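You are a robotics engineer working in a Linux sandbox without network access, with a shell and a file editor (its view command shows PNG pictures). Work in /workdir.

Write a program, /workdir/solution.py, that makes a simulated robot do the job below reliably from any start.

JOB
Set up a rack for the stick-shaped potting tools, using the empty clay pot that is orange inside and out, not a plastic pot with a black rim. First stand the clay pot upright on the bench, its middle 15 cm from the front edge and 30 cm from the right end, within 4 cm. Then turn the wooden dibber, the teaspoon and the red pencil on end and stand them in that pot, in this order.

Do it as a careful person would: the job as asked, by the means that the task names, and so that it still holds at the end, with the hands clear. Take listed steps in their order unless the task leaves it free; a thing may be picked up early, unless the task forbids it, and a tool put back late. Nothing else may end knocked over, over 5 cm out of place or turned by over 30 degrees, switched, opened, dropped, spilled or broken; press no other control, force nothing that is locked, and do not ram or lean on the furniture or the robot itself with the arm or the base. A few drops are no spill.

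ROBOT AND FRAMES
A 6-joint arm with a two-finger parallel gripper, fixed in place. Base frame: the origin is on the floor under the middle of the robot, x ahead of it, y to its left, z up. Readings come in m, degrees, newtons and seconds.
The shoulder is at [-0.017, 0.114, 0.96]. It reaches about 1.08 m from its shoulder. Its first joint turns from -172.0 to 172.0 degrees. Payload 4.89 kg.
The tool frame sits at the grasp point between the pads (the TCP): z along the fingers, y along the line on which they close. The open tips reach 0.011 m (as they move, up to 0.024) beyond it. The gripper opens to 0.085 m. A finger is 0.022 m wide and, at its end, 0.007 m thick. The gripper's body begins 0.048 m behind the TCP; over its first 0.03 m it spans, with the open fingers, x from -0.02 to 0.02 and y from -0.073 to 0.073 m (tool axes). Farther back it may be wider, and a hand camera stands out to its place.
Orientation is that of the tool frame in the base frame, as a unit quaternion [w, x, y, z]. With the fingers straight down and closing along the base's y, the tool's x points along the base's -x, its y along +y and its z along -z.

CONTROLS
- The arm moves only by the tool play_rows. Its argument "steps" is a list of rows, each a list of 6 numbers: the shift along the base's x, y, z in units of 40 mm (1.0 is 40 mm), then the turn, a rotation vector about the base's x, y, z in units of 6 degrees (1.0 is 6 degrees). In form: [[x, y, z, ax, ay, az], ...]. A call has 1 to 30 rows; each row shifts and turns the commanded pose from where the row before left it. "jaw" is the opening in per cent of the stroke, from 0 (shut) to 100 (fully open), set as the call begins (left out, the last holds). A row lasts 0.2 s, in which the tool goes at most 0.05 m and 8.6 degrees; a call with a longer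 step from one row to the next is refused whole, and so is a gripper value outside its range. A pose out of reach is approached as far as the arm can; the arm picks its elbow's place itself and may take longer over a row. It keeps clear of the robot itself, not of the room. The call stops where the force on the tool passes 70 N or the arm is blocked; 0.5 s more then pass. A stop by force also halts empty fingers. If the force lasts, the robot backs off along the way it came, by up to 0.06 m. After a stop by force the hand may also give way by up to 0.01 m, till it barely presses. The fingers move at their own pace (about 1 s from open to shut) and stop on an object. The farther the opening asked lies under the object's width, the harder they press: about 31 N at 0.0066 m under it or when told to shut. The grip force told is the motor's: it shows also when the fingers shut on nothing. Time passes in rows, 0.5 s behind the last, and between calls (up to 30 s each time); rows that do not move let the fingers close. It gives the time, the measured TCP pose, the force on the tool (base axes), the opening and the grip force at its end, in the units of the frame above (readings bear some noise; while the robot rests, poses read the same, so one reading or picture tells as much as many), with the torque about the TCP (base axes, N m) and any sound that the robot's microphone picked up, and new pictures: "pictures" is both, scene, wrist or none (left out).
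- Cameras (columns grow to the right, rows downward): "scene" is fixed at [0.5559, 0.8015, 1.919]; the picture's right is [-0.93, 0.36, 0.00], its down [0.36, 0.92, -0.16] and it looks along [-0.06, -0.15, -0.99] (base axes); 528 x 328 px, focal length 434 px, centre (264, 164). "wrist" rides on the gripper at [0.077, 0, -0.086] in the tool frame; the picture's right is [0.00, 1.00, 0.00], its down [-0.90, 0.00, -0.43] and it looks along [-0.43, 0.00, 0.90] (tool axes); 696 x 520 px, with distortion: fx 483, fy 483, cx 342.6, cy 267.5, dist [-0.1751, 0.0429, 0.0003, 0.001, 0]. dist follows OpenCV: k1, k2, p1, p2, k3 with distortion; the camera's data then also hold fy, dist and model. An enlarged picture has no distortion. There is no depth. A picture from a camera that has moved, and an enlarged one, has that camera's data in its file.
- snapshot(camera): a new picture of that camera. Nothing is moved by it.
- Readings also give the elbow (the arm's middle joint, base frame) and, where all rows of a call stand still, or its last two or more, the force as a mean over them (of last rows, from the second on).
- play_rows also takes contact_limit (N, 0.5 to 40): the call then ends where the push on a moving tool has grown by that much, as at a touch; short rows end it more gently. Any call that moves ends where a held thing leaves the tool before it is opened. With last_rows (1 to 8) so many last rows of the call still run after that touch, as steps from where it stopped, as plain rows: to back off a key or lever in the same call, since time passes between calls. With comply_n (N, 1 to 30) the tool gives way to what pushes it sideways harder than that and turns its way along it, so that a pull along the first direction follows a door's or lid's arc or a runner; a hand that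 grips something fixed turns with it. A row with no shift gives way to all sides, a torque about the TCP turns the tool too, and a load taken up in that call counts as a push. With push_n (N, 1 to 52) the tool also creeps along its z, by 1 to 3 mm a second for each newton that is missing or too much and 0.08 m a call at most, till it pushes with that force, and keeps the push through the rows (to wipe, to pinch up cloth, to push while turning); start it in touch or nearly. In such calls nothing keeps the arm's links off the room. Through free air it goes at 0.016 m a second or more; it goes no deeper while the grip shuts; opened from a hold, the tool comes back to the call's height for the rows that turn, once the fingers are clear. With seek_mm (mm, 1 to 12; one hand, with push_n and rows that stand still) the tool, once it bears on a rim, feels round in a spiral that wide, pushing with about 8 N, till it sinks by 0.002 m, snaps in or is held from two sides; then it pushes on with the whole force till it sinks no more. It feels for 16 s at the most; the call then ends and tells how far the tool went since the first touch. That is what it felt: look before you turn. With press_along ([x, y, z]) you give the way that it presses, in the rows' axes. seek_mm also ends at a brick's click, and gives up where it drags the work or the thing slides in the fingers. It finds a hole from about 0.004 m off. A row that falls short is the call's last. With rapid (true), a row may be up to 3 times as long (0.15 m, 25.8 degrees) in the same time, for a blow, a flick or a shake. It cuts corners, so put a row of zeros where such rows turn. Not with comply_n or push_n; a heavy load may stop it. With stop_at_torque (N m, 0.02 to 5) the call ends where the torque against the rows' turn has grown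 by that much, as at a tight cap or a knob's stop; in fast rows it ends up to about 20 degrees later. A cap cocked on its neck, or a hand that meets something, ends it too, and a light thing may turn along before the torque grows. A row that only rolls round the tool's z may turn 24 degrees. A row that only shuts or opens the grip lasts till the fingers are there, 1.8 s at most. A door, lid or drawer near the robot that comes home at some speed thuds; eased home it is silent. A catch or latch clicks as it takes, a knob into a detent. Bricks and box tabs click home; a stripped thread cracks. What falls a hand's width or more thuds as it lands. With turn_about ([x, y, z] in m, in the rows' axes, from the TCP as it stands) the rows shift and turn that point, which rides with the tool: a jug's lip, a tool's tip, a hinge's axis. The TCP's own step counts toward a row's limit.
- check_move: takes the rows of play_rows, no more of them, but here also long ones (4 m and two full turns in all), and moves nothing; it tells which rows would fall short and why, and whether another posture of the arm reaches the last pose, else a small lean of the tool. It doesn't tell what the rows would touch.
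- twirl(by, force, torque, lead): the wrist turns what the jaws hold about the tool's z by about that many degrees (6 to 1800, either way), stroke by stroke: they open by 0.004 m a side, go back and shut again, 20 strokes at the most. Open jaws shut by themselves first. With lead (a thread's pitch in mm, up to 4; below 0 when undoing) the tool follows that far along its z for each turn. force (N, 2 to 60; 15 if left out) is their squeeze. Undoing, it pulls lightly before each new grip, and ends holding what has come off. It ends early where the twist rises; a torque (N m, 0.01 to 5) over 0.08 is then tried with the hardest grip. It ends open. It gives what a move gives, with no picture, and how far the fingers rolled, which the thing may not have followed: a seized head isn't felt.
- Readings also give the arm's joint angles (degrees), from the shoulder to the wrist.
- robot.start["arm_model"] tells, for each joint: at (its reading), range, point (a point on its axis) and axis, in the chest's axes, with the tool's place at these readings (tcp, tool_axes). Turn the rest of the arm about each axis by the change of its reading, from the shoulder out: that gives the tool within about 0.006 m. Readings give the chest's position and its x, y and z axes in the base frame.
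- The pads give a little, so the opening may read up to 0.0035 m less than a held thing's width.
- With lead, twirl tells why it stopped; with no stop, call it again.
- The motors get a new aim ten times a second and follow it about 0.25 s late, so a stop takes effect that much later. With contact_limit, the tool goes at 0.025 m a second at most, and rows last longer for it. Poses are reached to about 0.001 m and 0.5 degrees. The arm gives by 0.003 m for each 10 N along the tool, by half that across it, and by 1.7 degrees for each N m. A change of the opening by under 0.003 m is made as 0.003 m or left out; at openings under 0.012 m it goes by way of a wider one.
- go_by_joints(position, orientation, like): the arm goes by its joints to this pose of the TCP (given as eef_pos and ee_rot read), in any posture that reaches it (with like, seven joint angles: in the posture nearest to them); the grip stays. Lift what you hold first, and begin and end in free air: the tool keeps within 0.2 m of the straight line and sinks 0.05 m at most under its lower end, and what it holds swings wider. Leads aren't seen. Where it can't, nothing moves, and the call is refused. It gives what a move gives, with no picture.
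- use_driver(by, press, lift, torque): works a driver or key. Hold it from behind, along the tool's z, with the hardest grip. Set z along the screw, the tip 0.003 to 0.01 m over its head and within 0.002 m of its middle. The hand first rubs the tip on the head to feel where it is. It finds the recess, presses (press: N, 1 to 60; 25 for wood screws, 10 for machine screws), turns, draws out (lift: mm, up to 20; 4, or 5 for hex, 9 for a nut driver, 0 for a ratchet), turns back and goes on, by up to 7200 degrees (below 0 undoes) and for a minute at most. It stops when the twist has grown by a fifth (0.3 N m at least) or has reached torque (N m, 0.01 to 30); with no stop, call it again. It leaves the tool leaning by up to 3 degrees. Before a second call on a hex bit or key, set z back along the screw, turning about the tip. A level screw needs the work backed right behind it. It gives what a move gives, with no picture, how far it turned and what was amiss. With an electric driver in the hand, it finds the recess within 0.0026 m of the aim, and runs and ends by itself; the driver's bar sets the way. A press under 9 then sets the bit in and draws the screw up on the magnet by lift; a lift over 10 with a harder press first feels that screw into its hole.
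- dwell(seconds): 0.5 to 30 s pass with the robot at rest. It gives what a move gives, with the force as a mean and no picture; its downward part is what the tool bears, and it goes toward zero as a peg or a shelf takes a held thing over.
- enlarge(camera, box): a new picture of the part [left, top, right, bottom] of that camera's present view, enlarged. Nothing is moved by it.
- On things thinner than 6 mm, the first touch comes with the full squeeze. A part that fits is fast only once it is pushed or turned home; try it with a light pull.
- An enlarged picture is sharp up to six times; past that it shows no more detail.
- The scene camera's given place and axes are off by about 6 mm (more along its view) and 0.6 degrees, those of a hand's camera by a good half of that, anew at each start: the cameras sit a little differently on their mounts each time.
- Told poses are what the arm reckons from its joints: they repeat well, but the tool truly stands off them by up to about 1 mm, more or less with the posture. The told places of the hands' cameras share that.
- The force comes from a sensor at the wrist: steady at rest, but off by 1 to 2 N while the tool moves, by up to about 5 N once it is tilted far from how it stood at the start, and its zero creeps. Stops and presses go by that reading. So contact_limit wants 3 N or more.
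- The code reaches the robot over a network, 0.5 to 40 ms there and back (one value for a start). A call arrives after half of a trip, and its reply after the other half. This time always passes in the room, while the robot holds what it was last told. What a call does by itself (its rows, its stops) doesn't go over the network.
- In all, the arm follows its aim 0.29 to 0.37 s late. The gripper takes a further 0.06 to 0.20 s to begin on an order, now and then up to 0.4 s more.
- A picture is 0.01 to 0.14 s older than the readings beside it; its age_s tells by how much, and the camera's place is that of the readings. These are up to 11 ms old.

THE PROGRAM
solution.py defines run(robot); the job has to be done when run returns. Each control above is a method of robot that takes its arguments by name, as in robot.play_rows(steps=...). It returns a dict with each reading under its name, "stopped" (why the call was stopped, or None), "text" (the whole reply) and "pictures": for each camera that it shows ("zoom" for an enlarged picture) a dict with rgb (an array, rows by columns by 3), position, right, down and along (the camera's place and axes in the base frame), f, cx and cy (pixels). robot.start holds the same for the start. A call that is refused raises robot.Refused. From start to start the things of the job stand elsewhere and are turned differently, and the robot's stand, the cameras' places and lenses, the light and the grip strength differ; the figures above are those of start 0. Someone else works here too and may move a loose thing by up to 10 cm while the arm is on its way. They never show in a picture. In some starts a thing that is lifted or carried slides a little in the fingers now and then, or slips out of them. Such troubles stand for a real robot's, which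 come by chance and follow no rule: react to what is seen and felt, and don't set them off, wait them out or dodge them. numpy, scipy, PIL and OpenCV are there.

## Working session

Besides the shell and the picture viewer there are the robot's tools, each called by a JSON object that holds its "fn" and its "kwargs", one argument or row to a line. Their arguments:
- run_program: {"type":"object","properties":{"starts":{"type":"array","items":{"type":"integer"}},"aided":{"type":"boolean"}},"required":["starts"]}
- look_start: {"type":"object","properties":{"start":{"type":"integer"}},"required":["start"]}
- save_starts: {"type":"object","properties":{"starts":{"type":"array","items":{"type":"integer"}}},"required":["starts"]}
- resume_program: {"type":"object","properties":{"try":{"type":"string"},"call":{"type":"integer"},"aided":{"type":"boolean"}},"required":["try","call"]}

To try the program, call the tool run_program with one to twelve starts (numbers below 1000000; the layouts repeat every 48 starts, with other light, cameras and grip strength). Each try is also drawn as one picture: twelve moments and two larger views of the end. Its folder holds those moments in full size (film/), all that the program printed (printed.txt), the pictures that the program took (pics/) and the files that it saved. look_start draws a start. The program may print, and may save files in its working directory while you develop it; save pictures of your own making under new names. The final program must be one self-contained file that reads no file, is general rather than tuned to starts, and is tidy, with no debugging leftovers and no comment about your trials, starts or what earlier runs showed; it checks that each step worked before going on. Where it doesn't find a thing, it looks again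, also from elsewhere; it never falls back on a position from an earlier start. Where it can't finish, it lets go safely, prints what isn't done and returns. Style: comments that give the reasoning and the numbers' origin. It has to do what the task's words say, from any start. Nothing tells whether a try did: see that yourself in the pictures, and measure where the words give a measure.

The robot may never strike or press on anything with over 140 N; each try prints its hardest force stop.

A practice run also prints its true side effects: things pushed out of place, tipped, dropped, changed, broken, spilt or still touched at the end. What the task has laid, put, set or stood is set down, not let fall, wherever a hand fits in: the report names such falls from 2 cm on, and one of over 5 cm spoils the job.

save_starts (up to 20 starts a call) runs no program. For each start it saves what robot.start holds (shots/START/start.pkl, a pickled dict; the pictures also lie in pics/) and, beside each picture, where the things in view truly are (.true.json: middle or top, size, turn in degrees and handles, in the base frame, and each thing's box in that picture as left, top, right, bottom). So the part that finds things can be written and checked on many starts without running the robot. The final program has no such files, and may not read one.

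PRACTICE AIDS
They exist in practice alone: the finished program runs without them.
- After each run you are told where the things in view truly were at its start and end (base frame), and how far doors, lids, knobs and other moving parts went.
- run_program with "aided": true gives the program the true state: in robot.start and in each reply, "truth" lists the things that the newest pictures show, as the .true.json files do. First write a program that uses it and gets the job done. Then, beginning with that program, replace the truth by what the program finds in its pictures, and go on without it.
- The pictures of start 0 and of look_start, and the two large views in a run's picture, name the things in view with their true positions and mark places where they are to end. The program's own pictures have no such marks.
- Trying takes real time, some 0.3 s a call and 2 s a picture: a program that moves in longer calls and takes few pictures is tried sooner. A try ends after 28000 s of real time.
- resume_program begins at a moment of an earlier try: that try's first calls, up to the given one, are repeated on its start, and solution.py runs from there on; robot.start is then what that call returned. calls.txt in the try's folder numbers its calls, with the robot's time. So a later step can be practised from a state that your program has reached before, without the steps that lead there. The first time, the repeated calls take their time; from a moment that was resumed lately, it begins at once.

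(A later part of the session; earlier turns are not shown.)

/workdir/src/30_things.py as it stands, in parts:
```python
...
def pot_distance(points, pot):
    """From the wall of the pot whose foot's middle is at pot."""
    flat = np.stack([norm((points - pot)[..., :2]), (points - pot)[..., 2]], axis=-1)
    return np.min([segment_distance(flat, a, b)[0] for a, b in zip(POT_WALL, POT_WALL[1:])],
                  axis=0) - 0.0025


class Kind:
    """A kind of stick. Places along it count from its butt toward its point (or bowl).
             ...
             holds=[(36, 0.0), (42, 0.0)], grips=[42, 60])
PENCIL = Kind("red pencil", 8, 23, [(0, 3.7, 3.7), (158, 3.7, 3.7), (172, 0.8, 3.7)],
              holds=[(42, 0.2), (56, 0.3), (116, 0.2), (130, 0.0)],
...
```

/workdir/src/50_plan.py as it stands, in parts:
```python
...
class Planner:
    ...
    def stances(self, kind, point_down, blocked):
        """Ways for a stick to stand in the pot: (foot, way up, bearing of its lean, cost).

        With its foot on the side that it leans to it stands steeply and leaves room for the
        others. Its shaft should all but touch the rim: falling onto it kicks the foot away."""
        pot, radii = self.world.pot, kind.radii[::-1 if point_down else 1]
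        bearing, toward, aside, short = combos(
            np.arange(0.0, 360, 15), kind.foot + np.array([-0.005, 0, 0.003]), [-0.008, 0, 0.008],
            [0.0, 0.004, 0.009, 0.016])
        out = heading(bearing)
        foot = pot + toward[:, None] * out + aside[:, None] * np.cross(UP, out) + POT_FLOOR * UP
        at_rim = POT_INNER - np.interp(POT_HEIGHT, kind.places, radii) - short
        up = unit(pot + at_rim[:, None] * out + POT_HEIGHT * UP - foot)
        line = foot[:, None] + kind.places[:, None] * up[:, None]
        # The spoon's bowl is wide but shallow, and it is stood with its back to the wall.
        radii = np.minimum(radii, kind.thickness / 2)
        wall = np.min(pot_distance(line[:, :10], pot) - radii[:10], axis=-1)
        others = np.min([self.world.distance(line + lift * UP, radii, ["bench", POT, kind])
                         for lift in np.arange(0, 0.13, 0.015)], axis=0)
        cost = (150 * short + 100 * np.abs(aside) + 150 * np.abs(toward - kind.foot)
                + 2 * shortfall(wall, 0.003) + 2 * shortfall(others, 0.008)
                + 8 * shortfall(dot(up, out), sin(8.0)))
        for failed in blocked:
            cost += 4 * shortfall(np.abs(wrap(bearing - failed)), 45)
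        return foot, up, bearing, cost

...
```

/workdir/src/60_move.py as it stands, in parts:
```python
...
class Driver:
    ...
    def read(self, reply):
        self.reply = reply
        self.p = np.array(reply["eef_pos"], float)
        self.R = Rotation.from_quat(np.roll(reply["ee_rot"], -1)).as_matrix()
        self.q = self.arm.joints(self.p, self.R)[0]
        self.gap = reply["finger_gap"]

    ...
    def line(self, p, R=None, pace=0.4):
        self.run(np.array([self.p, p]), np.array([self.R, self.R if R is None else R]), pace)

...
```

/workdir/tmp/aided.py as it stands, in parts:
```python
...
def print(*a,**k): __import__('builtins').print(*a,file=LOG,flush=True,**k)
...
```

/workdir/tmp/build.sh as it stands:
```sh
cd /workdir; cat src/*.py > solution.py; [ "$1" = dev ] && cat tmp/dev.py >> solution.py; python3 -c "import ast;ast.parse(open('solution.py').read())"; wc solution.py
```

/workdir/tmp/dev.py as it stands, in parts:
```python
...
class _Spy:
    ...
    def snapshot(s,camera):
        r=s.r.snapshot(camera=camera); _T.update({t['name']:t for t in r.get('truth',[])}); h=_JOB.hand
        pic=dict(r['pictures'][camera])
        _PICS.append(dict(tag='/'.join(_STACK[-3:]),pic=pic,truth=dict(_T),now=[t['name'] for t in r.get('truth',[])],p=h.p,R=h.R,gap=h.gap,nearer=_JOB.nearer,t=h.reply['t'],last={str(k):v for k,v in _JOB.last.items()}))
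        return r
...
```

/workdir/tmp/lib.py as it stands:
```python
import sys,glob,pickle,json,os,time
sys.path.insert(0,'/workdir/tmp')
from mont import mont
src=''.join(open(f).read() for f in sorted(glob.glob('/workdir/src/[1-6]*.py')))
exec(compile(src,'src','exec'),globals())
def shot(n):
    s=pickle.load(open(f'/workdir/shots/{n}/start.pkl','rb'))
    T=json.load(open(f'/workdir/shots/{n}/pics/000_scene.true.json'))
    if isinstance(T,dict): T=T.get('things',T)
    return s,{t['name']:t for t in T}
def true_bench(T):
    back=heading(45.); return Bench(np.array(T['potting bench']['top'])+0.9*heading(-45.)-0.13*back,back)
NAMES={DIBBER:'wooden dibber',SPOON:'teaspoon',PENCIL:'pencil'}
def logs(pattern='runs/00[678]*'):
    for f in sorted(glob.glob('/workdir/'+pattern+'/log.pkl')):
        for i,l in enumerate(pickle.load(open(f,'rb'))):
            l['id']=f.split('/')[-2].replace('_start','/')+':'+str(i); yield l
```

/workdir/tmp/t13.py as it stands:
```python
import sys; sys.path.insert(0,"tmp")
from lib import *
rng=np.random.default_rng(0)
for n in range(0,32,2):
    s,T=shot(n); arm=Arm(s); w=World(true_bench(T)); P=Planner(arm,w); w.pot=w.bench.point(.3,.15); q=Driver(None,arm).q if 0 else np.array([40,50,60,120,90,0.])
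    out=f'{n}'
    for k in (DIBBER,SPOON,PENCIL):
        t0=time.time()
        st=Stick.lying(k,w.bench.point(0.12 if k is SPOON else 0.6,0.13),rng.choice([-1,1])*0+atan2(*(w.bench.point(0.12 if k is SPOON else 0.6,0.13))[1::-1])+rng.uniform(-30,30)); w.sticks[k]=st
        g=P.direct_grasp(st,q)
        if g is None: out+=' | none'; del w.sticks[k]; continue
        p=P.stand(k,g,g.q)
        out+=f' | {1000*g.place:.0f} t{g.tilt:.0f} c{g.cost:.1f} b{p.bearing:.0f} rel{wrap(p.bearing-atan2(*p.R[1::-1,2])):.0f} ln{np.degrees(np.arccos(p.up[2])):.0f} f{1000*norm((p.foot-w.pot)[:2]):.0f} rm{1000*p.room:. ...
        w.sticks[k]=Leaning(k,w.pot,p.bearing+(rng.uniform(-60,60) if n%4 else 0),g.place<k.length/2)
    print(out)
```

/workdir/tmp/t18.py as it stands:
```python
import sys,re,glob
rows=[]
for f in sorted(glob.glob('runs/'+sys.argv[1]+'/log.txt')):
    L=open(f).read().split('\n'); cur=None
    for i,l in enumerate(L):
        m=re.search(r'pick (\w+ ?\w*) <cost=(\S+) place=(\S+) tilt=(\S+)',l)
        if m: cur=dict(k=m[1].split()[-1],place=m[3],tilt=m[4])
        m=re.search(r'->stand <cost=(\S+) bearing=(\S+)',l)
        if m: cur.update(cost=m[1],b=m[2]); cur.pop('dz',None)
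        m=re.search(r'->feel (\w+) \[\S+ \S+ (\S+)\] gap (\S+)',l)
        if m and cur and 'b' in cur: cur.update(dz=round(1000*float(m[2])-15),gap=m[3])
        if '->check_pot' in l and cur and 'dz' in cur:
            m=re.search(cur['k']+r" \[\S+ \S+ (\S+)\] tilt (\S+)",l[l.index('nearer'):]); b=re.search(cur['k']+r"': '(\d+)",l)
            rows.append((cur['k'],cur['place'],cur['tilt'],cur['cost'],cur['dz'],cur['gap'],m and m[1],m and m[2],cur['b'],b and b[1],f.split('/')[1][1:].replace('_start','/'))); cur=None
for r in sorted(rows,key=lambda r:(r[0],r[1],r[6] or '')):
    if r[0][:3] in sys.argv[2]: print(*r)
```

{"fn": "run_program", "kwargs": {
  "starts": [22,23,24,26,27,29,30,31],
  "aided": true
}}

```text
start 22: the program ran to its end; ended at 195 s after 84 calls; force stops 0; side effects: none; picture: runs/016_start22/film.png
truly, at the start (base frame, m): clay pot middle [0.696, 0.604, 0.85], turned 11.0 degrees; potting bench top [0.29, 0.926, 0.8], turned -45.0 degrees; wooden dibber middle [0.159, 0.964, 0.81], turned -123.0 degrees; teaspoon middle [0.87, 0.323, 0.807], turned -11.0 degrees; pencil middle [0.346, 0.709, 0.804], turned -49.0 degrees
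truly, at the end (base frame, m): clay pot middle [0.731, 0.515, 0.85], turned 9.0 degrees; potting bench top [0.29, 0.926, 0.8], turned -45.0 degrees; wooden dibber middle [0.731, 0.531, 0.865], turned 85.0 degrees; teaspoon middle [0.769, 0.519, 0.873], turned -150.0 degrees; pencil middle [0.762, 0.486, 0.889], turned 131.0 degrees; spray head middle [0.829, 0.781, 0.896], turned -45.0 degrees; pot saucer middle [0.909, 0.612, 0.812], turned -45.0 degrees; heated propagator plug middle [1.039, 0.481, 0.848], turned -45.0 degrees; plant mister middle [0.833, 0.776, 0.868], turned -45.0 degrees; heated propagator cord middle [1.047, 0.546, 0.812]; thermostat dial middle [1.066, 0.663, 0.842], turned to -90.0 degrees (shut -90.0, open 90.0)
truly, parts that move: thermostat dial turns from -90 (shut) to 90 (open) degrees: -90 at the start, -90 to -90 on the way, -90 at the end; label drawer slides from 0 (shut) to 300 (open) mm: 0 at the start, 0 to 0 on the way, 0 at the end
The clay pot is in its place, with the dibber, the teaspoon and the pencil in it.
0 troubles:

start 23: the program ran to its end; ended at 243 s after 109 calls; force stops 0; side effects: none; picture: runs/016_start23/film.png
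truly, at the start (base frame, m): clay pot middle [0.736, 0.723, 0.85], turned -105.0 degrees; potting bench top [0.29, 0.997, 0.8], turned -45.0 degrees; wooden dibber middle [0.283, 1.033, 0.81], turned -2.0 degrees; teaspoon middle [0.871, 0.479, 0.807], turned -77.0 degrees; pencil middle [0.437, 0.901, 0.804], turned -63.0 degrees
truly, at the end (base frame, m): clay pot middle [0.731, 0.591, 0.85], turned -107.0 degrees; potting bench top [0.29, 0.997, 0.8], turned -45.0 degrees; wooden dibber middle [0.725, 0.623, 0.875], turned -75.0 degrees; teaspoon middle [0.764, 0.611, 0.874], turned -158.0 degrees; pencil middle [0.753, 0.577, 0.876], turned -23.0 degrees; spray head middle [0.829, 0.851, 0.896], turned -45.0 degrees; pot saucer middle [0.909, 0.682, 0.812], turned -45.0 degrees; mister nozzle middle [0.796, 0.884, 0.974], turned to 90.0 degrees (shut 0.0, open 90.0); heated propagator plug middle [1.039, 0.552, 0.848], turned -45.0 degrees; plant mister middle [0.833, 0.847, 0.868], turned -45.0 degrees; heated propagator cord middle [1.047, 0.616, 0.812]
truly, parts that move: mister nozzle turns from 0 (shut) to 90 (open) degrees: 90 at the start, 90 to 90 on the way, 90 at the end; propagator switch turns from -12 (shut) to 12 (open) degrees: -12 at the start, -12 to -12 on the way, -12 at the end; mister trigger turns from 0 (shut) to 20 (open) degrees: -0 at the start, -0 to -0 on the way, -0 at the end; propagator lid turns from 0 (shut) to 98 (open) degrees: -0 at the start, -0 to -0 on the way, -0 at the end; thermostat dial turns from -90 (shut) to 90 (open) degrees: -90 at the start, -90 to -90 on the way, -90 at the end
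The clay pot is in its place, with the dibber, the teaspoon and the pencil in it.
0 troubles:

start 24: the program ran to its end; ended at 249 s after 110 calls; force stops 0; side effects: none; picture: runs/016_start24/film.png
truly, at the start (base frame, m): clay pot middle [0.635, 0.725, 0.85], turned -44.0 degrees; potting bench top [0.325, 0.962, 0.8], turned -45.0 degrees; wooden dibber middle [0.351, 0.913, 0.81], turned -134.0 degrees; teaspoon middle [0.844, 0.47, 0.807], turned 23.0 degrees; pencil middle [0.576, 0.612, 0.804], turned -69.0 degrees
truly, at the end (base frame, m): clay pot middle [0.759, 0.554, 0.85], turned -47.0 degrees; potting bench top [0.325, 0.962, 0.8], turned -45.0 degrees; wooden dibber middle [0.756, 0.585, 0.876], turned 80.0 degrees; teaspoon middle [0.788, 0.567, 0.87], turned -133.0 degrees; pencil middle [0.783, 0.544, 0.875], turned 171.0 degrees; spray head middle [0.864, 0.816, 0.896], turned -45.0 degrees; pot saucer middle [0.944, 0.647, 0.812], turned -45.0 degrees; mister nozzle middle [0.832, 0.849, 0.974], turned to 90.0 degrees (shut 0.0, open 90.0); mister trigger middle [0.837, 0.843, 0.933], turned to -0.0 degrees (shut 0.0, open 20.0); heated propagator plug middle [1.075, 0.516, 0.848], turned -45.0 degrees; plant mister middle [0.868, 0.812, 0.868], turned -45.0 degrees; cloth drawer middle [0.743, 0.63, 0.689], slid to 0.0 (shut 0.0, open 0.3); heated propagator cord middle [1.082, 0.581, 0.812]; duster middle [0.696, 0.679, 0.666], its own corners [[0.553, 0.672, 0.666], [0.698, 0.539, 0.667], [0.833, 0.684, 0.667], [0.688, 0.818, 0.667]], 100% lying open
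truly, parts that move: mister nozzle turns from 0 (shut) to 90 (open) degrees: 90 at the start, 90 to 90 on the way, 90 at the end; mister trigger turns from 0 (shut) to 20 (open) degrees: -0 at the start, -0 to -0 on the way, -0 at the end; cloth drawer slides from 0 (shut) to 300 (open) mm: 0 at the start, 0 to 0 on the way, 0 at the end; propagator switch turns from -12 (shut) to 12 (open) degrees: -12 at the start, -12 to -12 on the way, -12 at the end; thermostat dial turns from -90 (shut) to 90 (open) degrees: -90 at the start, -90 to -90 on the way, -90 at the end
The clay pot is in its place, with the dibber, the teaspoon and the pencil in it.
1 troubles: 141s stand_stick teaspoon/pick teaspoon: stopped in row 6: SLIP

start 26: the program ran to its end; ended at 309 s after 142 calls; force stops 0; side effects: none; picture: runs/016_start26/film.png
truly, at the start (base frame, m): clay pot middle [0.433, 0.727, 0.85], turned -84.0 degrees; potting bench top [0.219, 0.926, 0.8], turned -45.0 degrees; wooden dibber middle [0.291, 0.776, 0.81], turned -142.0 degrees; teaspoon middle [0.8, 0.38, 0.807], turned 38.0 degrees; pencil middle [0.252, 0.926, 0.804], turned 1.0 degrees
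truly, at the end (base frame, m): clay pot middle [0.66, 0.511, 0.85], turned -86.0 degrees; potting bench top [0.219, 0.926, 0.8], turned -45.0 degrees; wooden dibber middle [0.664, 0.501, 0.866], turned 115.0 degrees; teaspoon middle [0.698, 0.52, 0.874], turned -168.0 degrees; pencil middle [0.674, 0.536, 0.876], turned -95.0 degrees; spray head middle [0.758, 0.781, 0.896], turned -45.0 degrees; pot saucer middle [0.838, 0.612, 0.812], turned -45.0 degrees; mister nozzle middle [0.725, 0.813, 0.974], turned to 90.0 degrees (shut 0.0, open 90.0); mister trigger middle [0.731, 0.808, 0.933], turned to -0.0 degrees (shut 0.0, open 20.0); heated propagator plug middle [0.969, 0.481, 0.848], turned -45.0 degrees; plant mister middle [0.762, 0.776, 0.868], turned -45.0 degrees; cloth drawer middle [0.637, 0.595, 0.689], slid to 0.0 (shut 0.0, open 0.3); heated propagator cord middle [0.976, 0.546, 0.812]
truly, parts that move: mister nozzle turns from 0 (shut) to 90 (open) degrees: 90 at the start, 90 to 90 on the way, 90 at the end; mister trigger turns from 0 (shut) to 20 (open) degrees: -0 at the start, -0 to -0 on the way, -0 at the end; propagator switch turns from -12 (shut) to 12 (open) degrees: -12 at the start, -12 to -12 on the way, -12 at the end; thermostat dial turns from -90 (shut) to 90 (open) degrees: -90 at the start, -90 to -90 on the way, -90 at the end; cloth drawer slides from 0 (shut) to 300 (open) mm: 0 at the start, 0 to 0 on the way, 0 at the end
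The clay pot is in its place, with the dibber, the teaspoon and the pencil in it.
4 troubles: 122s stand_stick teaspoon/insert: stopped in row 23: SLIP | 205s stand_stick red pencil/pick red pencil: stopped in row 6: SLIP | 230s stand_stick red pencil/insert: stopped in row 7: SLIP | 257s stand_stick red pencil/insert: stopped in row 9: SLIP

start 27: the program ran to its end; ended at 211 s after 96 calls; force stops 0; side effects: none; picture: runs/016_start27/film.png
truly, at the start (base frame, m): clay pot middle [0.57, 0.611, 0.85], turned 32.0 degrees; potting bench top [0.255, 0.891, 0.8], turned -45.0 degrees; wooden dibber middle [0.275, 0.909, 0.81], turned -130.0 degrees; teaspoon middle [0.824, 0.355, 0.807], turned -30.0 degrees; pencil middle [0.38, 0.677, 0.804], turned -11.0 degrees
truly, at the end (base frame, m): clay pot middle [0.7, 0.477, 0.85], turned 26.0 degrees; potting bench top [0.255, 0.891, 0.8], turned -45.0 degrees; wooden dibber middle [0.699, 0.509, 0.876], turned 85.0 degrees; teaspoon middle [0.733, 0.497, 0.874], turned -150.0 degrees; pencil middle [0.723, 0.465, 0.876], turned -27.0 degrees; spray head middle [0.793, 0.745, 0.896], turned -45.0 degrees; pot saucer middle [0.873, 0.576, 0.812], turned -45.0 degrees; mister nozzle middle [0.761, 0.778, 0.974], turned to 90.0 degrees (shut 0.0, open 90.0); heated propagator plug middle [1.004, 0.445, 0.848], turned -45.0 degrees; mister trigger middle [0.766, 0.772, 0.933], turned to -0.0 degrees (shut 0.0, open 20.0); plant mister middle [0.798, 0.741, 0.868], turned -45.0 degrees; heated propagator cord middle [1.011, 0.51, 0.812]; cloth drawer middle [0.673, 0.559, 0.689], slid to 0.0 (shut 0.0, open 0.3); thermostat dial middle [1.031, 0.628, 0.842], turned to -90.0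 degrees (shut -90.0, open 90.0)
truly, parts that move: mister nozzle turns from 0 (shut) to 90 (open) degrees: 90 at the start, 90 to 90 on the way, 90 at the end; mister trigger turns from 0 (shut) to 20 (open) degrees: -0 at the start, -0 to -0 on the way, -0 at the end; cloth drawer slides from 0 (shut) to 300 (open) mm: 0 at the start, 0 to 0 on the way, 0 at the end; propagator switch turns from -12 (shut) to 12 (open) degrees: -12 at the start, -12 to -12 on the way, -12 at the end; thermostat dial turns from -90 (shut) to 90 (open) degrees: -90 at the start, -90 to -90 on the way, -90 at the end; label drawer slides from 0 (shut) to 300 (open) mm: 0 at the start, 0 to 0 on the way, 0 at the end
The clay pot is in its place, with the dibber, the teaspoon and the pencil in it.
1 troubles: 161s stand_stick red pencil/insert: stopped in row 9: SLIP

start 29: the program ran to its end; ended at 247 s after 112 calls; force stops 0; side effects: none; picture: runs/016_start29/film.png
truly, at the start (base frame, m): clay pot middle [0.528, 0.71, 0.85], turned 24.0 degrees; potting bench top [0.219, 0.926, 0.8], turned -45.0 degrees; wooden dibber middle [0.145, 0.897, 0.81], turned 59.0 degrees; teaspoon middle [0.741, 0.313, 0.807], turned -25.0 degrees; pencil middle [0.398, 0.824, 0.804], turned -34.0 degrees
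truly, at the end (base frame, m): clay pot middle [0.656, 0.515, 0.85], turned 24.0 degrees; potting bench top [0.219, 0.926, 0.8], turned -45.0 degrees; wooden dibber middle [0.647, 0.547, 0.876], turned -67.0 degrees; teaspoon middle [0.689, 0.536, 0.874], turned -152.0 degrees; pencil middle [0.678, 0.501, 0.876], turned -25.0 degrees; pot saucer middle [0.838, 0.612, 0.812], turned -45.0 degrees; heated propagator plug middle [0.969, 0.481, 0.848], turned -45.0 degrees; cloth drawer middle [0.637, 0.595, 0.689], slid to 0.0 (shut 0.0, open 0.3); heated propagator cord middle [0.976, 0.546, 0.812]
truly, parts that move: mister trigger turns from 0 (shut) to 20 (open) degrees: -0 at the start, -0 to -0 on the way, -0 at the end; label drawer slides from 0 (shut) to 300 (open) mm: 0 at the start, 0 to 0 on the way, 0 at the end; cloth drawer slides from 0 (shut) to 300 (open) mm: 0 at the start, 0 to 0 on the way, 0 at the end
The clay pot is in its place, with the dibber, the teaspoon and the pencil in it.
0 troubles:

start 30: the program ran to its end; ended at 223 s after 97 calls; force stops 0; side effects: none; picture: runs/016_start30/film.png
truly, at the start (base frame, m): clay pot middle [0.538, 0.677, 0.85], turned 173.0 degrees; potting bench top [0.254, 0.891, 0.8], turned -45.0 degrees; wooden dibber middle [0.391, 0.757, 0.81], turned -160.0 degrees; teaspoon middle [0.851, 0.409, 0.807], turned 153.0 degrees; pencil middle [0.262, 0.839, 0.804], turned -162.0 degrees
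truly, at the end (base frame, m): clay pot middle [0.692, 0.478, 0.85], turned 175.0 degrees; potting bench top [0.254, 0.891, 0.8], turned -45.0 degrees; wooden dibber middle [0.709, 0.452, 0.875], turned 124.0 degrees; teaspoon middle [0.729, 0.487, 0.873], turned 170.0 degrees; pencil middle [0.704, 0.519, 0.892], turned 78.0 degrees; spray head middle [0.793, 0.746, 0.896], turned -45.0 degrees; pot saucer middle [0.873, 0.577, 0.812], turned -45.0 degrees; heated propagator plug middle [1.004, 0.446, 0.848], turned -45.0 degrees; plant mister middle [0.797, 0.741, 0.868], turned -45.0 degrees; cloth drawer middle [0.672, 0.56, 0.689], slid to 0.0 (shut 0.0, open 0.3); heated propagator cord middle [1.011, 0.511, 0.812]
truly, parts that move: propagator switch turns from -12 (shut) to 12 (open) degrees: -12 at the start, -12 to -12 on the way, -12 at the end; cloth drawer slides from 0 (shut) to 300 (open) mm: 0 at the start, 0 to 0 on the way, 0 at the end; propagator lid turns from 0 (shut) to 98 (open) degrees: -0 at the start, -0 to -0 on the way, -0 at the end
The clay pot is in its place, with the dibber, the teaspoon and the pencil in it.
0 troubles:

start 31: the program ran to its end; ended at 239 s after 107 calls; force stops 0; side effects: none; picture: runs/016_start31/film.png
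truly, at the start (base frame, m): clay pot middle [0.576, 0.704, 0.85], turned -161.0 degrees; potting bench top [0.29, 0.926, 0.8], turned -45.0 degrees; wooden dibber middle [0.247, 0.89, 0.81], turned 93.0 degrees; teaspoon middle [0.786, 0.363, 0.807], turned -111.0 degrees; pencil middle [0.393, 0.699, 0.804], turned 143.0 degrees
truly, at the end (base frame, m): clay pot middle [0.727, 0.52, 0.85], turned -164.0 degrees; potting bench top [0.29, 0.926, 0.8], turned -45.0 degrees; wooden dibber middle [0.753, 0.504, 0.875], turned 139.0 degrees; teaspoon middle [0.756, 0.545, 0.874], turned -143.0 degrees; pencil middle [0.716, 0.56, 0.888], turned -84.0 degrees; pot saucer middle [0.909, 0.612, 0.812], turned -45.0 degrees; heated propagator plug middle [1.039, 0.481, 0.848], turned -45.0 degrees; heated propagator cord middle [1.047, 0.546, 0.812]
truly, parts that move: label drawer slides from 0 (shut) to 300 (open) mm: 0 at the start, 0 to 0 on the way, 0 at the end
The clay pot is in its place, with the dibber, the teaspoon and the pencil in it.
2 troubles: 39s carry_pot/shut_on clay pot: the fingers did not shut on the clay pot | 137s pick teaspoon/shut_on teaspoon: the fingers did not shut on the teaspoon
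```

```bash
cd /workdir && python3 tmp/t18.py '016*' pen;  tail -12 runs/016_start29/calls.txt | tr '\n' ';'; tail -12 runs/016_start29/log.txt | cut -c1-150; cat > solution.py <<'E'
import numpy as np
from scipy.spatial.transform import Rotation
def run(robot):
    def st(tag,r):
        T={t['name']:t for c in('scene','wrist') for t in robot.snapshot(camera=c)['truth']}; t=T.get('pencil')
        print(tag,r['force'],r['eef_pos'][2],r['finger_gap'],t and (t['centre'],t['foot_top_z'],t['tilt'],t['yaw']),T.get('clay pot',{}).get('centre'))
    r=robot.start; R=Rotation.from_quat(np.roll(r['ee_rot'],-1)).as_matrix(); print(R.round(2).tolist(),r['text'][:300])
    r=robot.play_rows(steps=[[0]*6]); st('contact',r)
    for i in range(3):
        r=robot.play_rows(steps=[[0,0,-.025,0,0,0],[0]*6,[0]*6]); st('down',r)
    r=robot.play_rows(steps=[[0]*6],jaw=20.5); st('open',r)
E
```

```text
pencil 0.042 20.0 2.524 8 0.0068 0.875 56 330.0 344 16/24
pencil 0.042 30.0 2.491 1 0.0063 0.876 65 75.0 72 16/26
pencil 0.042 20.0 3.005 -2 0.0067 0.888 74 105.0 104 16/31
pencil 0.042 20.0 3.035 -1 0.0068 0.889 72 315.0 314 16/22
pencil 0.13 -30.0 2.595 -1 0.0076 0.876 51 330.0 332 16/23
pencil 0.13 -20.0 3.116 0 0.0065 0.876 62 330.0 332 16/27
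pencil 0.13 -20.0 3.204 1 0.007 0.876 60 330.0 332 16/29
pencil 0.13 -20.0 2.945 3 0.0069 0.892 78 75.0 74 16/30
101 223.6 s play_rows;102 223.6 s snapshot;103 230.3 s play_rows;104 233.8 s play_rows;105 235.0 s play_rows;106 237.3 s play_rows;107 239.2 s play_rows;108 243.5 s play_rows;109 245.4 s play_rows;110 245.4 s snapshot;111 246.8 s play_rows;112 246.8 s snapshot;  218  insert
  218     ->stand <cost=3.204 bearing=330.0 q=[37, 43, 94, 193, 119, 26]> room 0.0129
  224    expect clay pot
  234     ->feel True [0.0, -0.0, 0.016] gap 0.007
  239    find clay pot
  245       ->fits clay pot 0.86e(-2,1) 0.86e(-2,0) 0.84e(-3,2)
  245   ->check_pot {'wooden dibber': '108.0000', 'red pencil': '332.0000', 'teaspoon': '32.0000'} nearer 0.0009076061123763829 wooden dibber [0.647, 
  245confirm
  245    find clay pot
  247       ->fits clay pot 0.86e(-2,1) 0.86e(-2,1) 0.85e(-3,1)
  247   ->check_pot {'wooden dibber': '108.0000', 'red pencil': '332.0000', 'teaspoon': '32.0000'} nearer 0.0009076061123763829 wooden dibber [0.647, 
cpu 24.681731622999997
```

{"fn": "resume_program", "kwargs": {
  "try": "016_start29",
  "call": 104,
  "aided": true
}}

```text
start 29: the program ran to its end; ended at 241 s after 15 calls; force stops 0; side effects: none; picture: runs/017_start29/film.png
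truly, at the start (base frame, m): clay pot middle [0.528, 0.71, 0.85], turned 24.0 degrees; potting bench top [0.219, 0.926, 0.8], turned -45.0 degrees; wooden dibber middle [0.145, 0.897, 0.81], turned 59.0 degrees; teaspoon middle [0.741, 0.313, 0.807], turned -25.0 degrees; pencil middle [0.398, 0.824, 0.804], turned -34.0 degrees
truly, at the end (base frame, m): clay pot middle [0.656, 0.515, 0.85], turned 24.0 degrees; potting bench top [0.219, 0.926, 0.8], turned -45.0 degrees; wooden dibber middle [0.647, 0.547, 0.876], turned -67.0 degrees; teaspoon middle [0.688, 0.536, 0.874], turned -152.0 degrees; pencil middle [0.678, 0.501, 0.876], turned -26.0 degrees; pot saucer middle [0.838, 0.612, 0.812], turned -45.0 degrees; heated propagator cord middle [0.976, 0.546, 0.812]; plant label middle [0.562, 0.845, 0.804], turned -35.0 degrees
truly, parts that move: cloth drawer slides from 0 (shut) to 300 (open) mm: 0 at the start, 0 to 0 on the way, 0 at the end; label drawer slides from 0 (shut) to 300 (open) mm: 0 at the start, 0 to 0 on the way, 0 at the end
[[-0.5, -0.01, 0.86], [0.09, 0.99, 0.06], [-0.86, 0.11, -0.5]] t: 233.8
eef_pos: [0.6757, 0.4903, 0.9403]
ee_rot: [0.497, 0.024, 0.866, 0.05]
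force: [4.1, 0.1, 0.9]
torque: [0.04, 0.25, -0.02]
finger_gap: 0.007
grasp_force: 21.0
joint angles: [37.1, 43.2, 0.0, 94.6, 193.1, 118.0, 25.4]
elbow: [0.2881, 0.181, 1.2698]
joints allow a turn about the tool's z of: [1
contact [4.0, 0.1, 0.5] 0.9403 0.007 ([0.689, 0.496, 0.892], [0.807, 0.977], 80, -28.0) [0.656, 0.515, 0.85]
down [4.2, 0.1, 2.6] 0.9402 0.007 ([0.689, 0.495, 0.892], [0.807, 0.977], 80, -28.0) [0.656, 0.515, 0.85]
down [4.6, 0.0, 4.4] 0.9402 0.007 ([0.689, 0.495, 0.892], [0.807, 0.977], 80, -28.0) [0.656, 0.515, 0.85]
down [5.0, -0.2, 6.1] 0.94 0.007 ([0.689, 0.495, 0.892], [0.806, 0.977], 80, -29.0) [0.656, 0.515, 0.85]
open [4.0, 0.2, 0.1] 0.94 0.017 ([0.678, 0.501, 0.876], [0.805, 0.946], 61, -26.0) [0.656, 0.515, 0.85]
```

```bash
cd /workdir && python3 - <<'E'
s=open('src/30_things.py').read()
s=s.replace('Kind("red pencil", 8, 23, ','Kind("red pencil", 8, 19, ')
open('src/30_things.py','w').write(s)
s=open('src/50_plan.py').read()
s=s.replace("[0.0, 0.004, 0.009, 0.016])","[-0.003, 0.002, 0.008, 0.016])")
s=s.replace('''        wall = np.min(pot_distance(line[:, :10], pot) - radii[:10], axis=-1)''','''        wall = np.min((pot_distance(line, pot) - radii)[:, kind.places < 0.04], axis=-1)''')
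s=s.replace("Its shaft should all but touch the rim: falling onto it kicks the foot away.","Its shaft should just bear on the rim: falling onto it kicks the foot away.")
open('src/50_plan.py','w').write(s)
E
python3 tmp/t13.py | head -8; sh tmp/build.sh dev; grep -h -B6 -A1 "did not shut on the teaspoon" runs/01[46]*/log.txt | cut -c1-130 | grep -v "expect\|recover\|direct"
```

```text
0 | 20 t20 c2.4 b180 rel83 ln16 f15 rm7 3s | 36 t20 c7.5 b90 rel-16 ln10 f14 rm5 3s | 42 t20 c2.3 b30 rel-19 ln18 f19 rm11 2s
2 | 20 t20 c2.4 b240 rel-83 ln16 f15 rm7 3s | 36 t20 c7.7 b345 rel16 ln9 f17 rm5 3s | 42 t20 c2.0 b120 rel69 ln18 f19 rm12 2s
4 | 20 t20 c2.5 b180 rel83 ln16 f15 rm7 3s | 36 t20 c7.5 b90 rel-16 ln9 f17 rm6 2s | 42 t20 c2.4 b30 rel-19 ln18 f19 rm11 2s
6 | 20 t20 c2.4 b240 rel-83 ln16 f15 rm7 3s | 36 t20 c9.1 b345 rel33 ln10 f14 rm3 2s | 42 t20 c1.8 b0 rel19 ln18 f19 rm11 2s
8 | 20 t30 c2.1 b15 rel-0 ln10 f15 rm13 3s | 36 t10 c8.1 b90 rel15 ln16 f16 rm3 2s | 42 t10 c1.7 b150 rel35 ln18 f19 rm15 2s
10 | 20 t20 c2.4 b240 rel-83 ln16 f15 rm7 3s | 36 t20 c7.1 b330 rel14 ln14 f19 rm3 3s | 42 t30 c2.5 b105 rel0 ln18 f19 rm12 2s
12 | 20 t20 c2.4 b240 rel-83 ln16 f15 rm7 3s | 36 t20 c7.7 b330 rel16 ln10 f14 rm5 3s | 42 t20 c2.2 b30 rel19 ln18 f19 rm11 2s
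14 | 20 t30 c2.1 b15 rel0 ln10 f15 rm13 3s | 36 t30 c6.1 b120 rel33 ln9 f17 rm8 2s | 42 t20 c2.2 b270 rel-69 ln18 f19 rm12 2s
 1434  8900 73044 solution.py
  179  pick teaspoon <cost=7.265 place=0.036 tilt=10.0 skew=0.0 q=[34, 50, 67, 121, 81, 116]>
        agrees teaspoon seen 0.92 score 0.91 e(-0,-2,0)
  188     ->feel True [0.0, -0.001, 0.007] gap 0.0352
  191       ->grip 0.0
  192     TROUBLE in shut_on: the fingers did not shut on the teaspoon gap 0.036 p [0.6189 0.5859 0.8267]
--
  121  pick teaspoon <cost=7.53 place=0.036 tilt=10.0 skew=0.0 q=[21, 64, 37, 94, 97, -45]>
        agrees teaspoon seen 0.92 score 0.75 e(2,-0,-2)
  132     ->feel True [-0.001, 0.0, 0.008] gap 0.0355
  136       ->grip 0.0
  137     TROUBLE in shut_on: the fingers did not shut on the teaspoon gap 0.0358 p [0.802  0.3987 0.8302]
```

{"fn": "run_program", "kwargs": {
  "starts": [48,49,50,51,52,53],
  "aided": true
}}

```text
start 48: the program ran to its end; ended at 231 s after 106 calls; force stops 0; side effects: none; picture: runs/018_start48/film.png
truly, at the start (base frame, m): clay pot middle [0.658, 0.687, 0.85], turned 152.0 degrees; potting bench top [0.325, 0.962, 0.8], turned -45.0 degrees; wooden dibber middle [0.321, 0.902, 0.81], turned -158.0 degrees; teaspoon middle [0.853, 0.375, 0.807], turned 122.0 degrees; pencil middle [0.499, 0.937, 0.804], turned -55.0 degrees
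truly, at the end (base frame, m): clay pot middle [0.764, 0.547, 0.85], turned 150.0 degrees; potting bench top [0.325, 0.962, 0.8], turned -45.0 degrees; wooden dibber middle [0.761, 0.563, 0.866], turned 113.0 degrees; teaspoon middle [0.802, 0.547, 0.873], turned 174.0 degrees; pencil middle [0.749, 0.522, 0.877], turned 86.0 degrees; spray head middle [0.864, 0.816, 0.896], turned -45.0 degrees; pot saucer middle [0.944, 0.647, 0.812], turned -45.0 degrees; mister nozzle middle [0.832, 0.849, 0.974], turned to 90.0 degrees (shut 0.0, open 90.0); heated propagator plug middle [1.075, 0.516, 0.848], turned -45.0 degrees; mister trigger middle [0.837, 0.843, 0.933], turned to -0.0 degrees (shut 0.0, open 20.0); plant mister middle [0.868, 0.812, 0.868], turned -45.0 degrees; cloth drawer middle [0.743, 0.63, 0.689], slid to 0.0 (shut 0.0, open 0.3); heated propagator cord middle [1.082, 0.581, 0.812]
truly, parts that move: mister nozzle turns from 0 (shut) to 90 (open) degrees: 90 at the start, 90 to 90 on the way, 90 at the end; mister trigger turns from 0 (shut) to 20 (open) degrees: -0 at the start, -0 to -0 on the way, -0 at the end; cloth drawer slides from 0 (shut) to 300 (open) mm: 0 at the start, 0 to 0 on the way, 0 at the end; label drawer slides from 0 (shut) to 300 (open) mm: 0 at the start, 0 to 0 on the way, 0 at the end
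The clay pot is in its place, with the dibber, the teaspoon and the pencil in it.
1 troubles: 33s carry_pot/expect clay pot: the clay pot is not where it was

start 49: the program ran to its end; ended at 285 s after 127 calls; force stops 0; side effects: none; picture: runs/018_start49/film.png
truly, at the start (base frame, m): clay pot middle [0.731, 0.555, 0.85], turned 117.0 degrees; potting bench top [0.325, 0.891, 0.8], turned -45.0 degrees; wooden dibber middle [0.346, 0.977, 0.81], turned -62.0 degrees; teaspoon middle [0.913, 0.273, 0.807], turned -116.0 degrees; pencil middle [0.577, 0.68, 0.804], turned 110.0 degrees
truly, at the end (base frame, m): clay pot middle [0.762, 0.482, 0.85], turned 115.0 degrees; potting bench top [0.325, 0.891, 0.8], turned -45.0 degrees; wooden dibber middle [0.789, 0.463, 0.875], turned -29.0 degrees; teaspoon middle [0.743, 0.502, 0.868], turned -27.0 degrees; pencil middle [0.758, 0.454, 0.876], turned 105.0 degrees; spray head middle [0.864, 0.746, 0.896], turned -45.0 degrees; pot saucer middle [0.944, 0.577, 0.812], turned -45.0 degrees; mister trigger middle [0.837, 0.773, 0.933], turned to -0.0 degrees (shut 0.0, open 20.0); heated propagator plug middle [1.075, 0.446, 0.848], turned -45.0 degrees; plant mister middle [0.868, 0.741, 0.868], turned -45.0 degrees; cloth drawer middle [0.743, 0.56, 0.689], slid to 0.0 (shut 0.0, open 0.3); heated propagator cord middle [1.082, 0.511, 0.812]
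truly, parts that move: mister trigger turns from 0 (shut) to 20 (open) degrees: -0 at the start, -0 to -0 on the way, -0 at the end; cloth drawer slides from 0 (shut) to 300 (open) mm: 0 at the start, 0 to 0 on the way, 0 at the end; thermostat dial turns from -90 (shut) to 90 (open) degrees: -90 at the start, -90 to -90 on the way, -90 at the end; label drawer slides from 0 (shut) to 300 (open) mm: 0 at the start, 0 to 0 on the way, 0 at the end
The clay pot is in its place, with the dibber, the teaspoon and the pencil in it.
2 troubles: 34s carry_pot/expect clay pot: the clay pot is not where it was | 89s stand_stick wooden dibber/insert: stopped in row 17: SLIP

start 50: the program ran to its end; ended at 277 s after 122 calls; force stops 0; side effects: none; picture: runs/018_start50/film.png
truly, at the start (base frame, m): clay pot middle [0.658, 0.686, 0.85], turned 5.0 degrees; potting bench top [0.29, 0.997, 0.8], turned -45.0 degrees; wooden dibber middle [0.212, 1.065, 0.81], turned 75.0 degrees; teaspoon middle [0.811, 0.383, 0.807], turned -6.0 degrees; pencil middle [0.365, 0.863, 0.804], turned 111.0 degrees
truly, at the end (base frame, m): clay pot middle [0.733, 0.585, 0.85], turned 3.0 degrees; potting bench top [0.29, 0.997, 0.8], turned -45.0 degrees; wooden dibber middle [0.762, 0.576, 0.875], turned -178.0 degrees; teaspoon middle [0.766, 0.592, 0.871], turned 160.0 degrees; pencil middle [0.725, 0.609, 0.875], turned -77.0 degrees; spray head middle [0.829, 0.851, 0.896], turned -45.0 degrees; pot saucer middle [0.909, 0.682, 0.812], turned -45.0 degrees; mister nozzle middle [0.796, 0.884, 0.974], turned to 90.0 degrees (shut 0.0, open 90.0); heated propagator plug middle [1.039, 0.552, 0.848], turned -45.0 degrees; mister trigger middle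 [0.802, 0.878, 0.933], turned to -0.0 degrees (shut 0.0, open 20.0); plant mister middle [0.833, 0.847, 0.868], turned -45.0 degrees; cloth drawer middle [0.708, 0.665, 0.689], slid to 0.0 (shut 0.0, open 0.3); heated propagator cord middle [1.047, 0.616, 0.812]
truly, parts that move: mister nozzle turns from 0 (shut) to 90 (open) degrees: 90 at the start, 90 to 90 on the way, 90 at the end; mister trigger turns from 0 (shut) to 20 (open) degrees: -0 at the start, -0 to -0 on the way, -0 at the end; cloth drawer slides from 0 (shut) to 300 (open) mm: 0 at the start, 0 to 0 on the way, 0 at the end; thermostat dial turns from -90 (shut) to 90 (open) degrees: -90 at the start, -90 to -90 on the way, -90 at the end; label drawer slides from 0 (shut) to 300 (open) mm: 0 at the start, 0 to 0 on the way, 0 at the end
The clay pot is in its place, with the dibber, the teaspoon and the pencil in it.
0 troubles:

start 51: the program ran to its end; ended at 197 s after 91 calls; force stops 0; side effects: none; picture: runs/018_start51/film.png
truly, at the start (base frame, m): clay pot middle [0.518, 0.759, 0.85], turned -148.0 degrees; potting bench top [0.219, 0.926, 0.8], turned -45.0 degrees; wooden dibber middle [0.297, 0.711, 0.81], turned 140.0 degrees; teaspoon middle [0.697, 0.337, 0.807], turned 121.0 degrees; pencil middle [0.322, 0.931, 0.805], turned -128.0 degrees
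truly, at the end (base frame, m): clay pot middle [0.658, 0.518, 0.85], turned -147.0 degrees; potting bench top [0.219, 0.926, 0.8], turned -45.0 degrees; wooden dibber middle [0.681, 0.495, 0.875], turned 129.0 degrees; teaspoon middle [0.641, 0.493, 0.869], turned 68.0 degrees; pencil middle [0.619, 0.531, 0.887], turned 172.0 degrees; spray head middle [0.758, 0.781, 0.896], turned -45.0 degrees; plant mister middle [0.762, 0.776, 0.868], turned -45.0 degrees; pot saucer middle [0.838, 0.612, 0.812], turned -45.0 degrees; plant label middle [0.562, 0.845, 0.804], turned -35.0 degrees; propagator switch middle [0.837, 0.824, 0.834], turned to -12.0 degrees (shut -12.0, open 12.0); heated propagator cord middle [0.976, 0.546, 0.812]
truly, parts that move: mister trigger turns from 0 (shut) to 20 (open) degrees: -0 at the start, -0 to -0 on the way, -0 at the end; propagator switch turns from -12 (shut) to 12 (open) degrees: -12 at the start, -12 to -12 on the way, -12 at the end
The clay pot is in its place, with the dibber, the teaspoon and the pencil in it.
2 troubles: 124s insert/feel: stopped in row 10: SLIP | 148s stand_stick red pencil/pick red pencil: stopped in row 5: SLIP

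start 52: the program ran to its end; ended at 234 s after 108 calls; force stops 0; side effects: none; picture: runs/018_start52/film.png
truly, at the start (base frame, m): clay pot middle [0.653, 0.586, 0.85], turned -77.0 degrees; potting bench top [0.325, 0.891, 0.8], turned -45.0 degrees; wooden dibber middle [0.421, 0.844, 0.81], turned 98.0 degrees; teaspoon middle [0.897, 0.342, 0.807], turned -133.0 degrees; pencil middle [0.401, 0.681, 0.804], turned -28.0 degrees
truly, at the end (base frame, m): clay pot middle [0.768, 0.475, 0.85], turned -78.0 degrees; potting bench top [0.325, 0.891, 0.8], turned -45.0 degrees; wooden dibber middle [0.749, 0.46, 0.872], turned 22.0 degrees; teaspoon middle [0.801, 0.458, 0.873], turned 154.0 degrees; pencil middle [0.771, 0.503, 0.876], turned -117.0 degrees; spray head middle [0.864, 0.745, 0.896], turned -45.0 degrees; pot saucer middle [0.944, 0.576, 0.812], turned -45.0 degrees; mister nozzle middle [0.832, 0.778, 0.974], turned to 90.0 degrees (shut 0.0, open 90.0); mister trigger middle [0.837, 0.772, 0.933], turned to -0.0 degrees (shut 0.0, open 20.0); heated propagator plug middle [1.075, 0.445, 0.848], turned -45.0 degrees; plant mister middle [0.868, 0.741, 0.868], turned -45.0 degrees; cloth drawer middle [0.743, 0.559, 0.689], slid to 0.0 (shut 0.0, open 0.3); heated propagator cord middle [1.082, 0.51, 0.812]
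truly, parts that move: mister nozzle turns from 0 (shut) to 90 (open) degrees: 90 at the start, 90 to 90 on the way, 90 at the end; mister trigger turns from 0 (shut) to 20 (open) degrees: -0 at the start, -0 to -0 on the way, -0 at the end; cloth drawer slides from 0 (shut) to 300 (open) mm: 0 at the start, 0 to 0 on the way, 0 at the end; propagator switch turns from -12 (shut) to 12 (open) degrees: -12 at the start, -12 to -12 on the way, -12 at the end; thermostat dial turns from -90 (shut) to 90 (open) degrees: -90 at the start, -90 to -90 on the way, -90 at the end; label drawer slides from 0 (shut) to 300 (open) mm: 0 at the start, 0 to 0 on the way, 0 at the end
The clay pot is in its place, with the dibber, the teaspoon and the pencil in it.
1 troubles: 107s pick teaspoon/expect teaspoon: the teaspoon is not where it was

start 53: the program ran to its end; ended at 269 s after 120 calls; force stops 0; side effects: none; picture: runs/018_start53/film.png
truly, at the start (base frame, m): clay pot middle [0.528, 0.656, 0.85], turned -113.0 degrees; potting bench top [0.219, 0.926, 0.8], turned -45.0 degrees; wooden dibber middle [0.144, 0.926, 0.81], turned -83.0 degrees; teaspoon middle [0.746, 0.289, 0.807], turned -79.0 degrees; pencil middle [0.318, 0.877, 0.804], turned 163.0 degrees
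truly, at the end (base frame, m): clay pot middle [0.667, 0.509, 0.85], turned -115.0 degrees; potting bench top [0.219, 0.926, 0.8], turned -45.0 degrees; wooden dibber middle [0.695, 0.491, 0.875], turned -35.0 degrees; teaspoon middle [0.701, 0.527, 0.873], turned -160.0 degrees; pencil middle [0.67, 0.484, 0.875], turned 95.0 degrees; pot saucer middle [0.838, 0.612, 0.812], turned -45.0 degrees; spray head middle [0.758, 0.781, 0.896], turned -45.0 degrees; heated propagator plug middle [0.969, 0.481, 0.848], turned -45.0 degrees; mister nozzle middle [0.725, 0.813, 0.974], turned to 90.0 degrees (shut 0.0, open 90.0); mister trigger middle [0.731, 0.808, 0.933], turned to -0.0 degrees (shut 0.0, open 20.0); plant mister middle [0.762, 0.776, 0.868], turned -45.0 degrees; heated propagator cord middle [0.976, 0.546, 0.812]; thermostat dial middle [0.995, 0.663, 0.842], turned to -90.0 degrees (shut -90.0, open 90.0)
truly, parts that move: mister nozzle turns from 0 (shut) to 90 (open) degrees: 90 at the start, 90 to 90 on the way, 90 at the end; mister trigger turns from 0 (shut) to 20 (open) degrees: -0 at the start, -0 to -0 on the way, -0 at the end; thermostat dial turns from -90 (shut) to 90 (open) degrees: -90 at the start, -90 to -90 on the way, -90 at the end; label drawer slides from 0 (shut) to 300 (open) mm: 0 at the start, 0 to 0 on the way, 0 at the end; cloth drawer slides from 0 (shut) to 300 (open) mm: 0 at the start, 0 to 0 on the way, 0 at the end
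The clay pot is in its place, with the dibber, the teaspoon and the pencil in it.
3 troubles: 74s stand_stick wooden dibber/pick wooden dibber: stopped in row 6: SLIP | 100s stand_stick wooden dibber/pick wooden dibber: stopped in row 6: SLIP | 219s stand_stick red pencil/insert: stopped in row 6: SLIP
```

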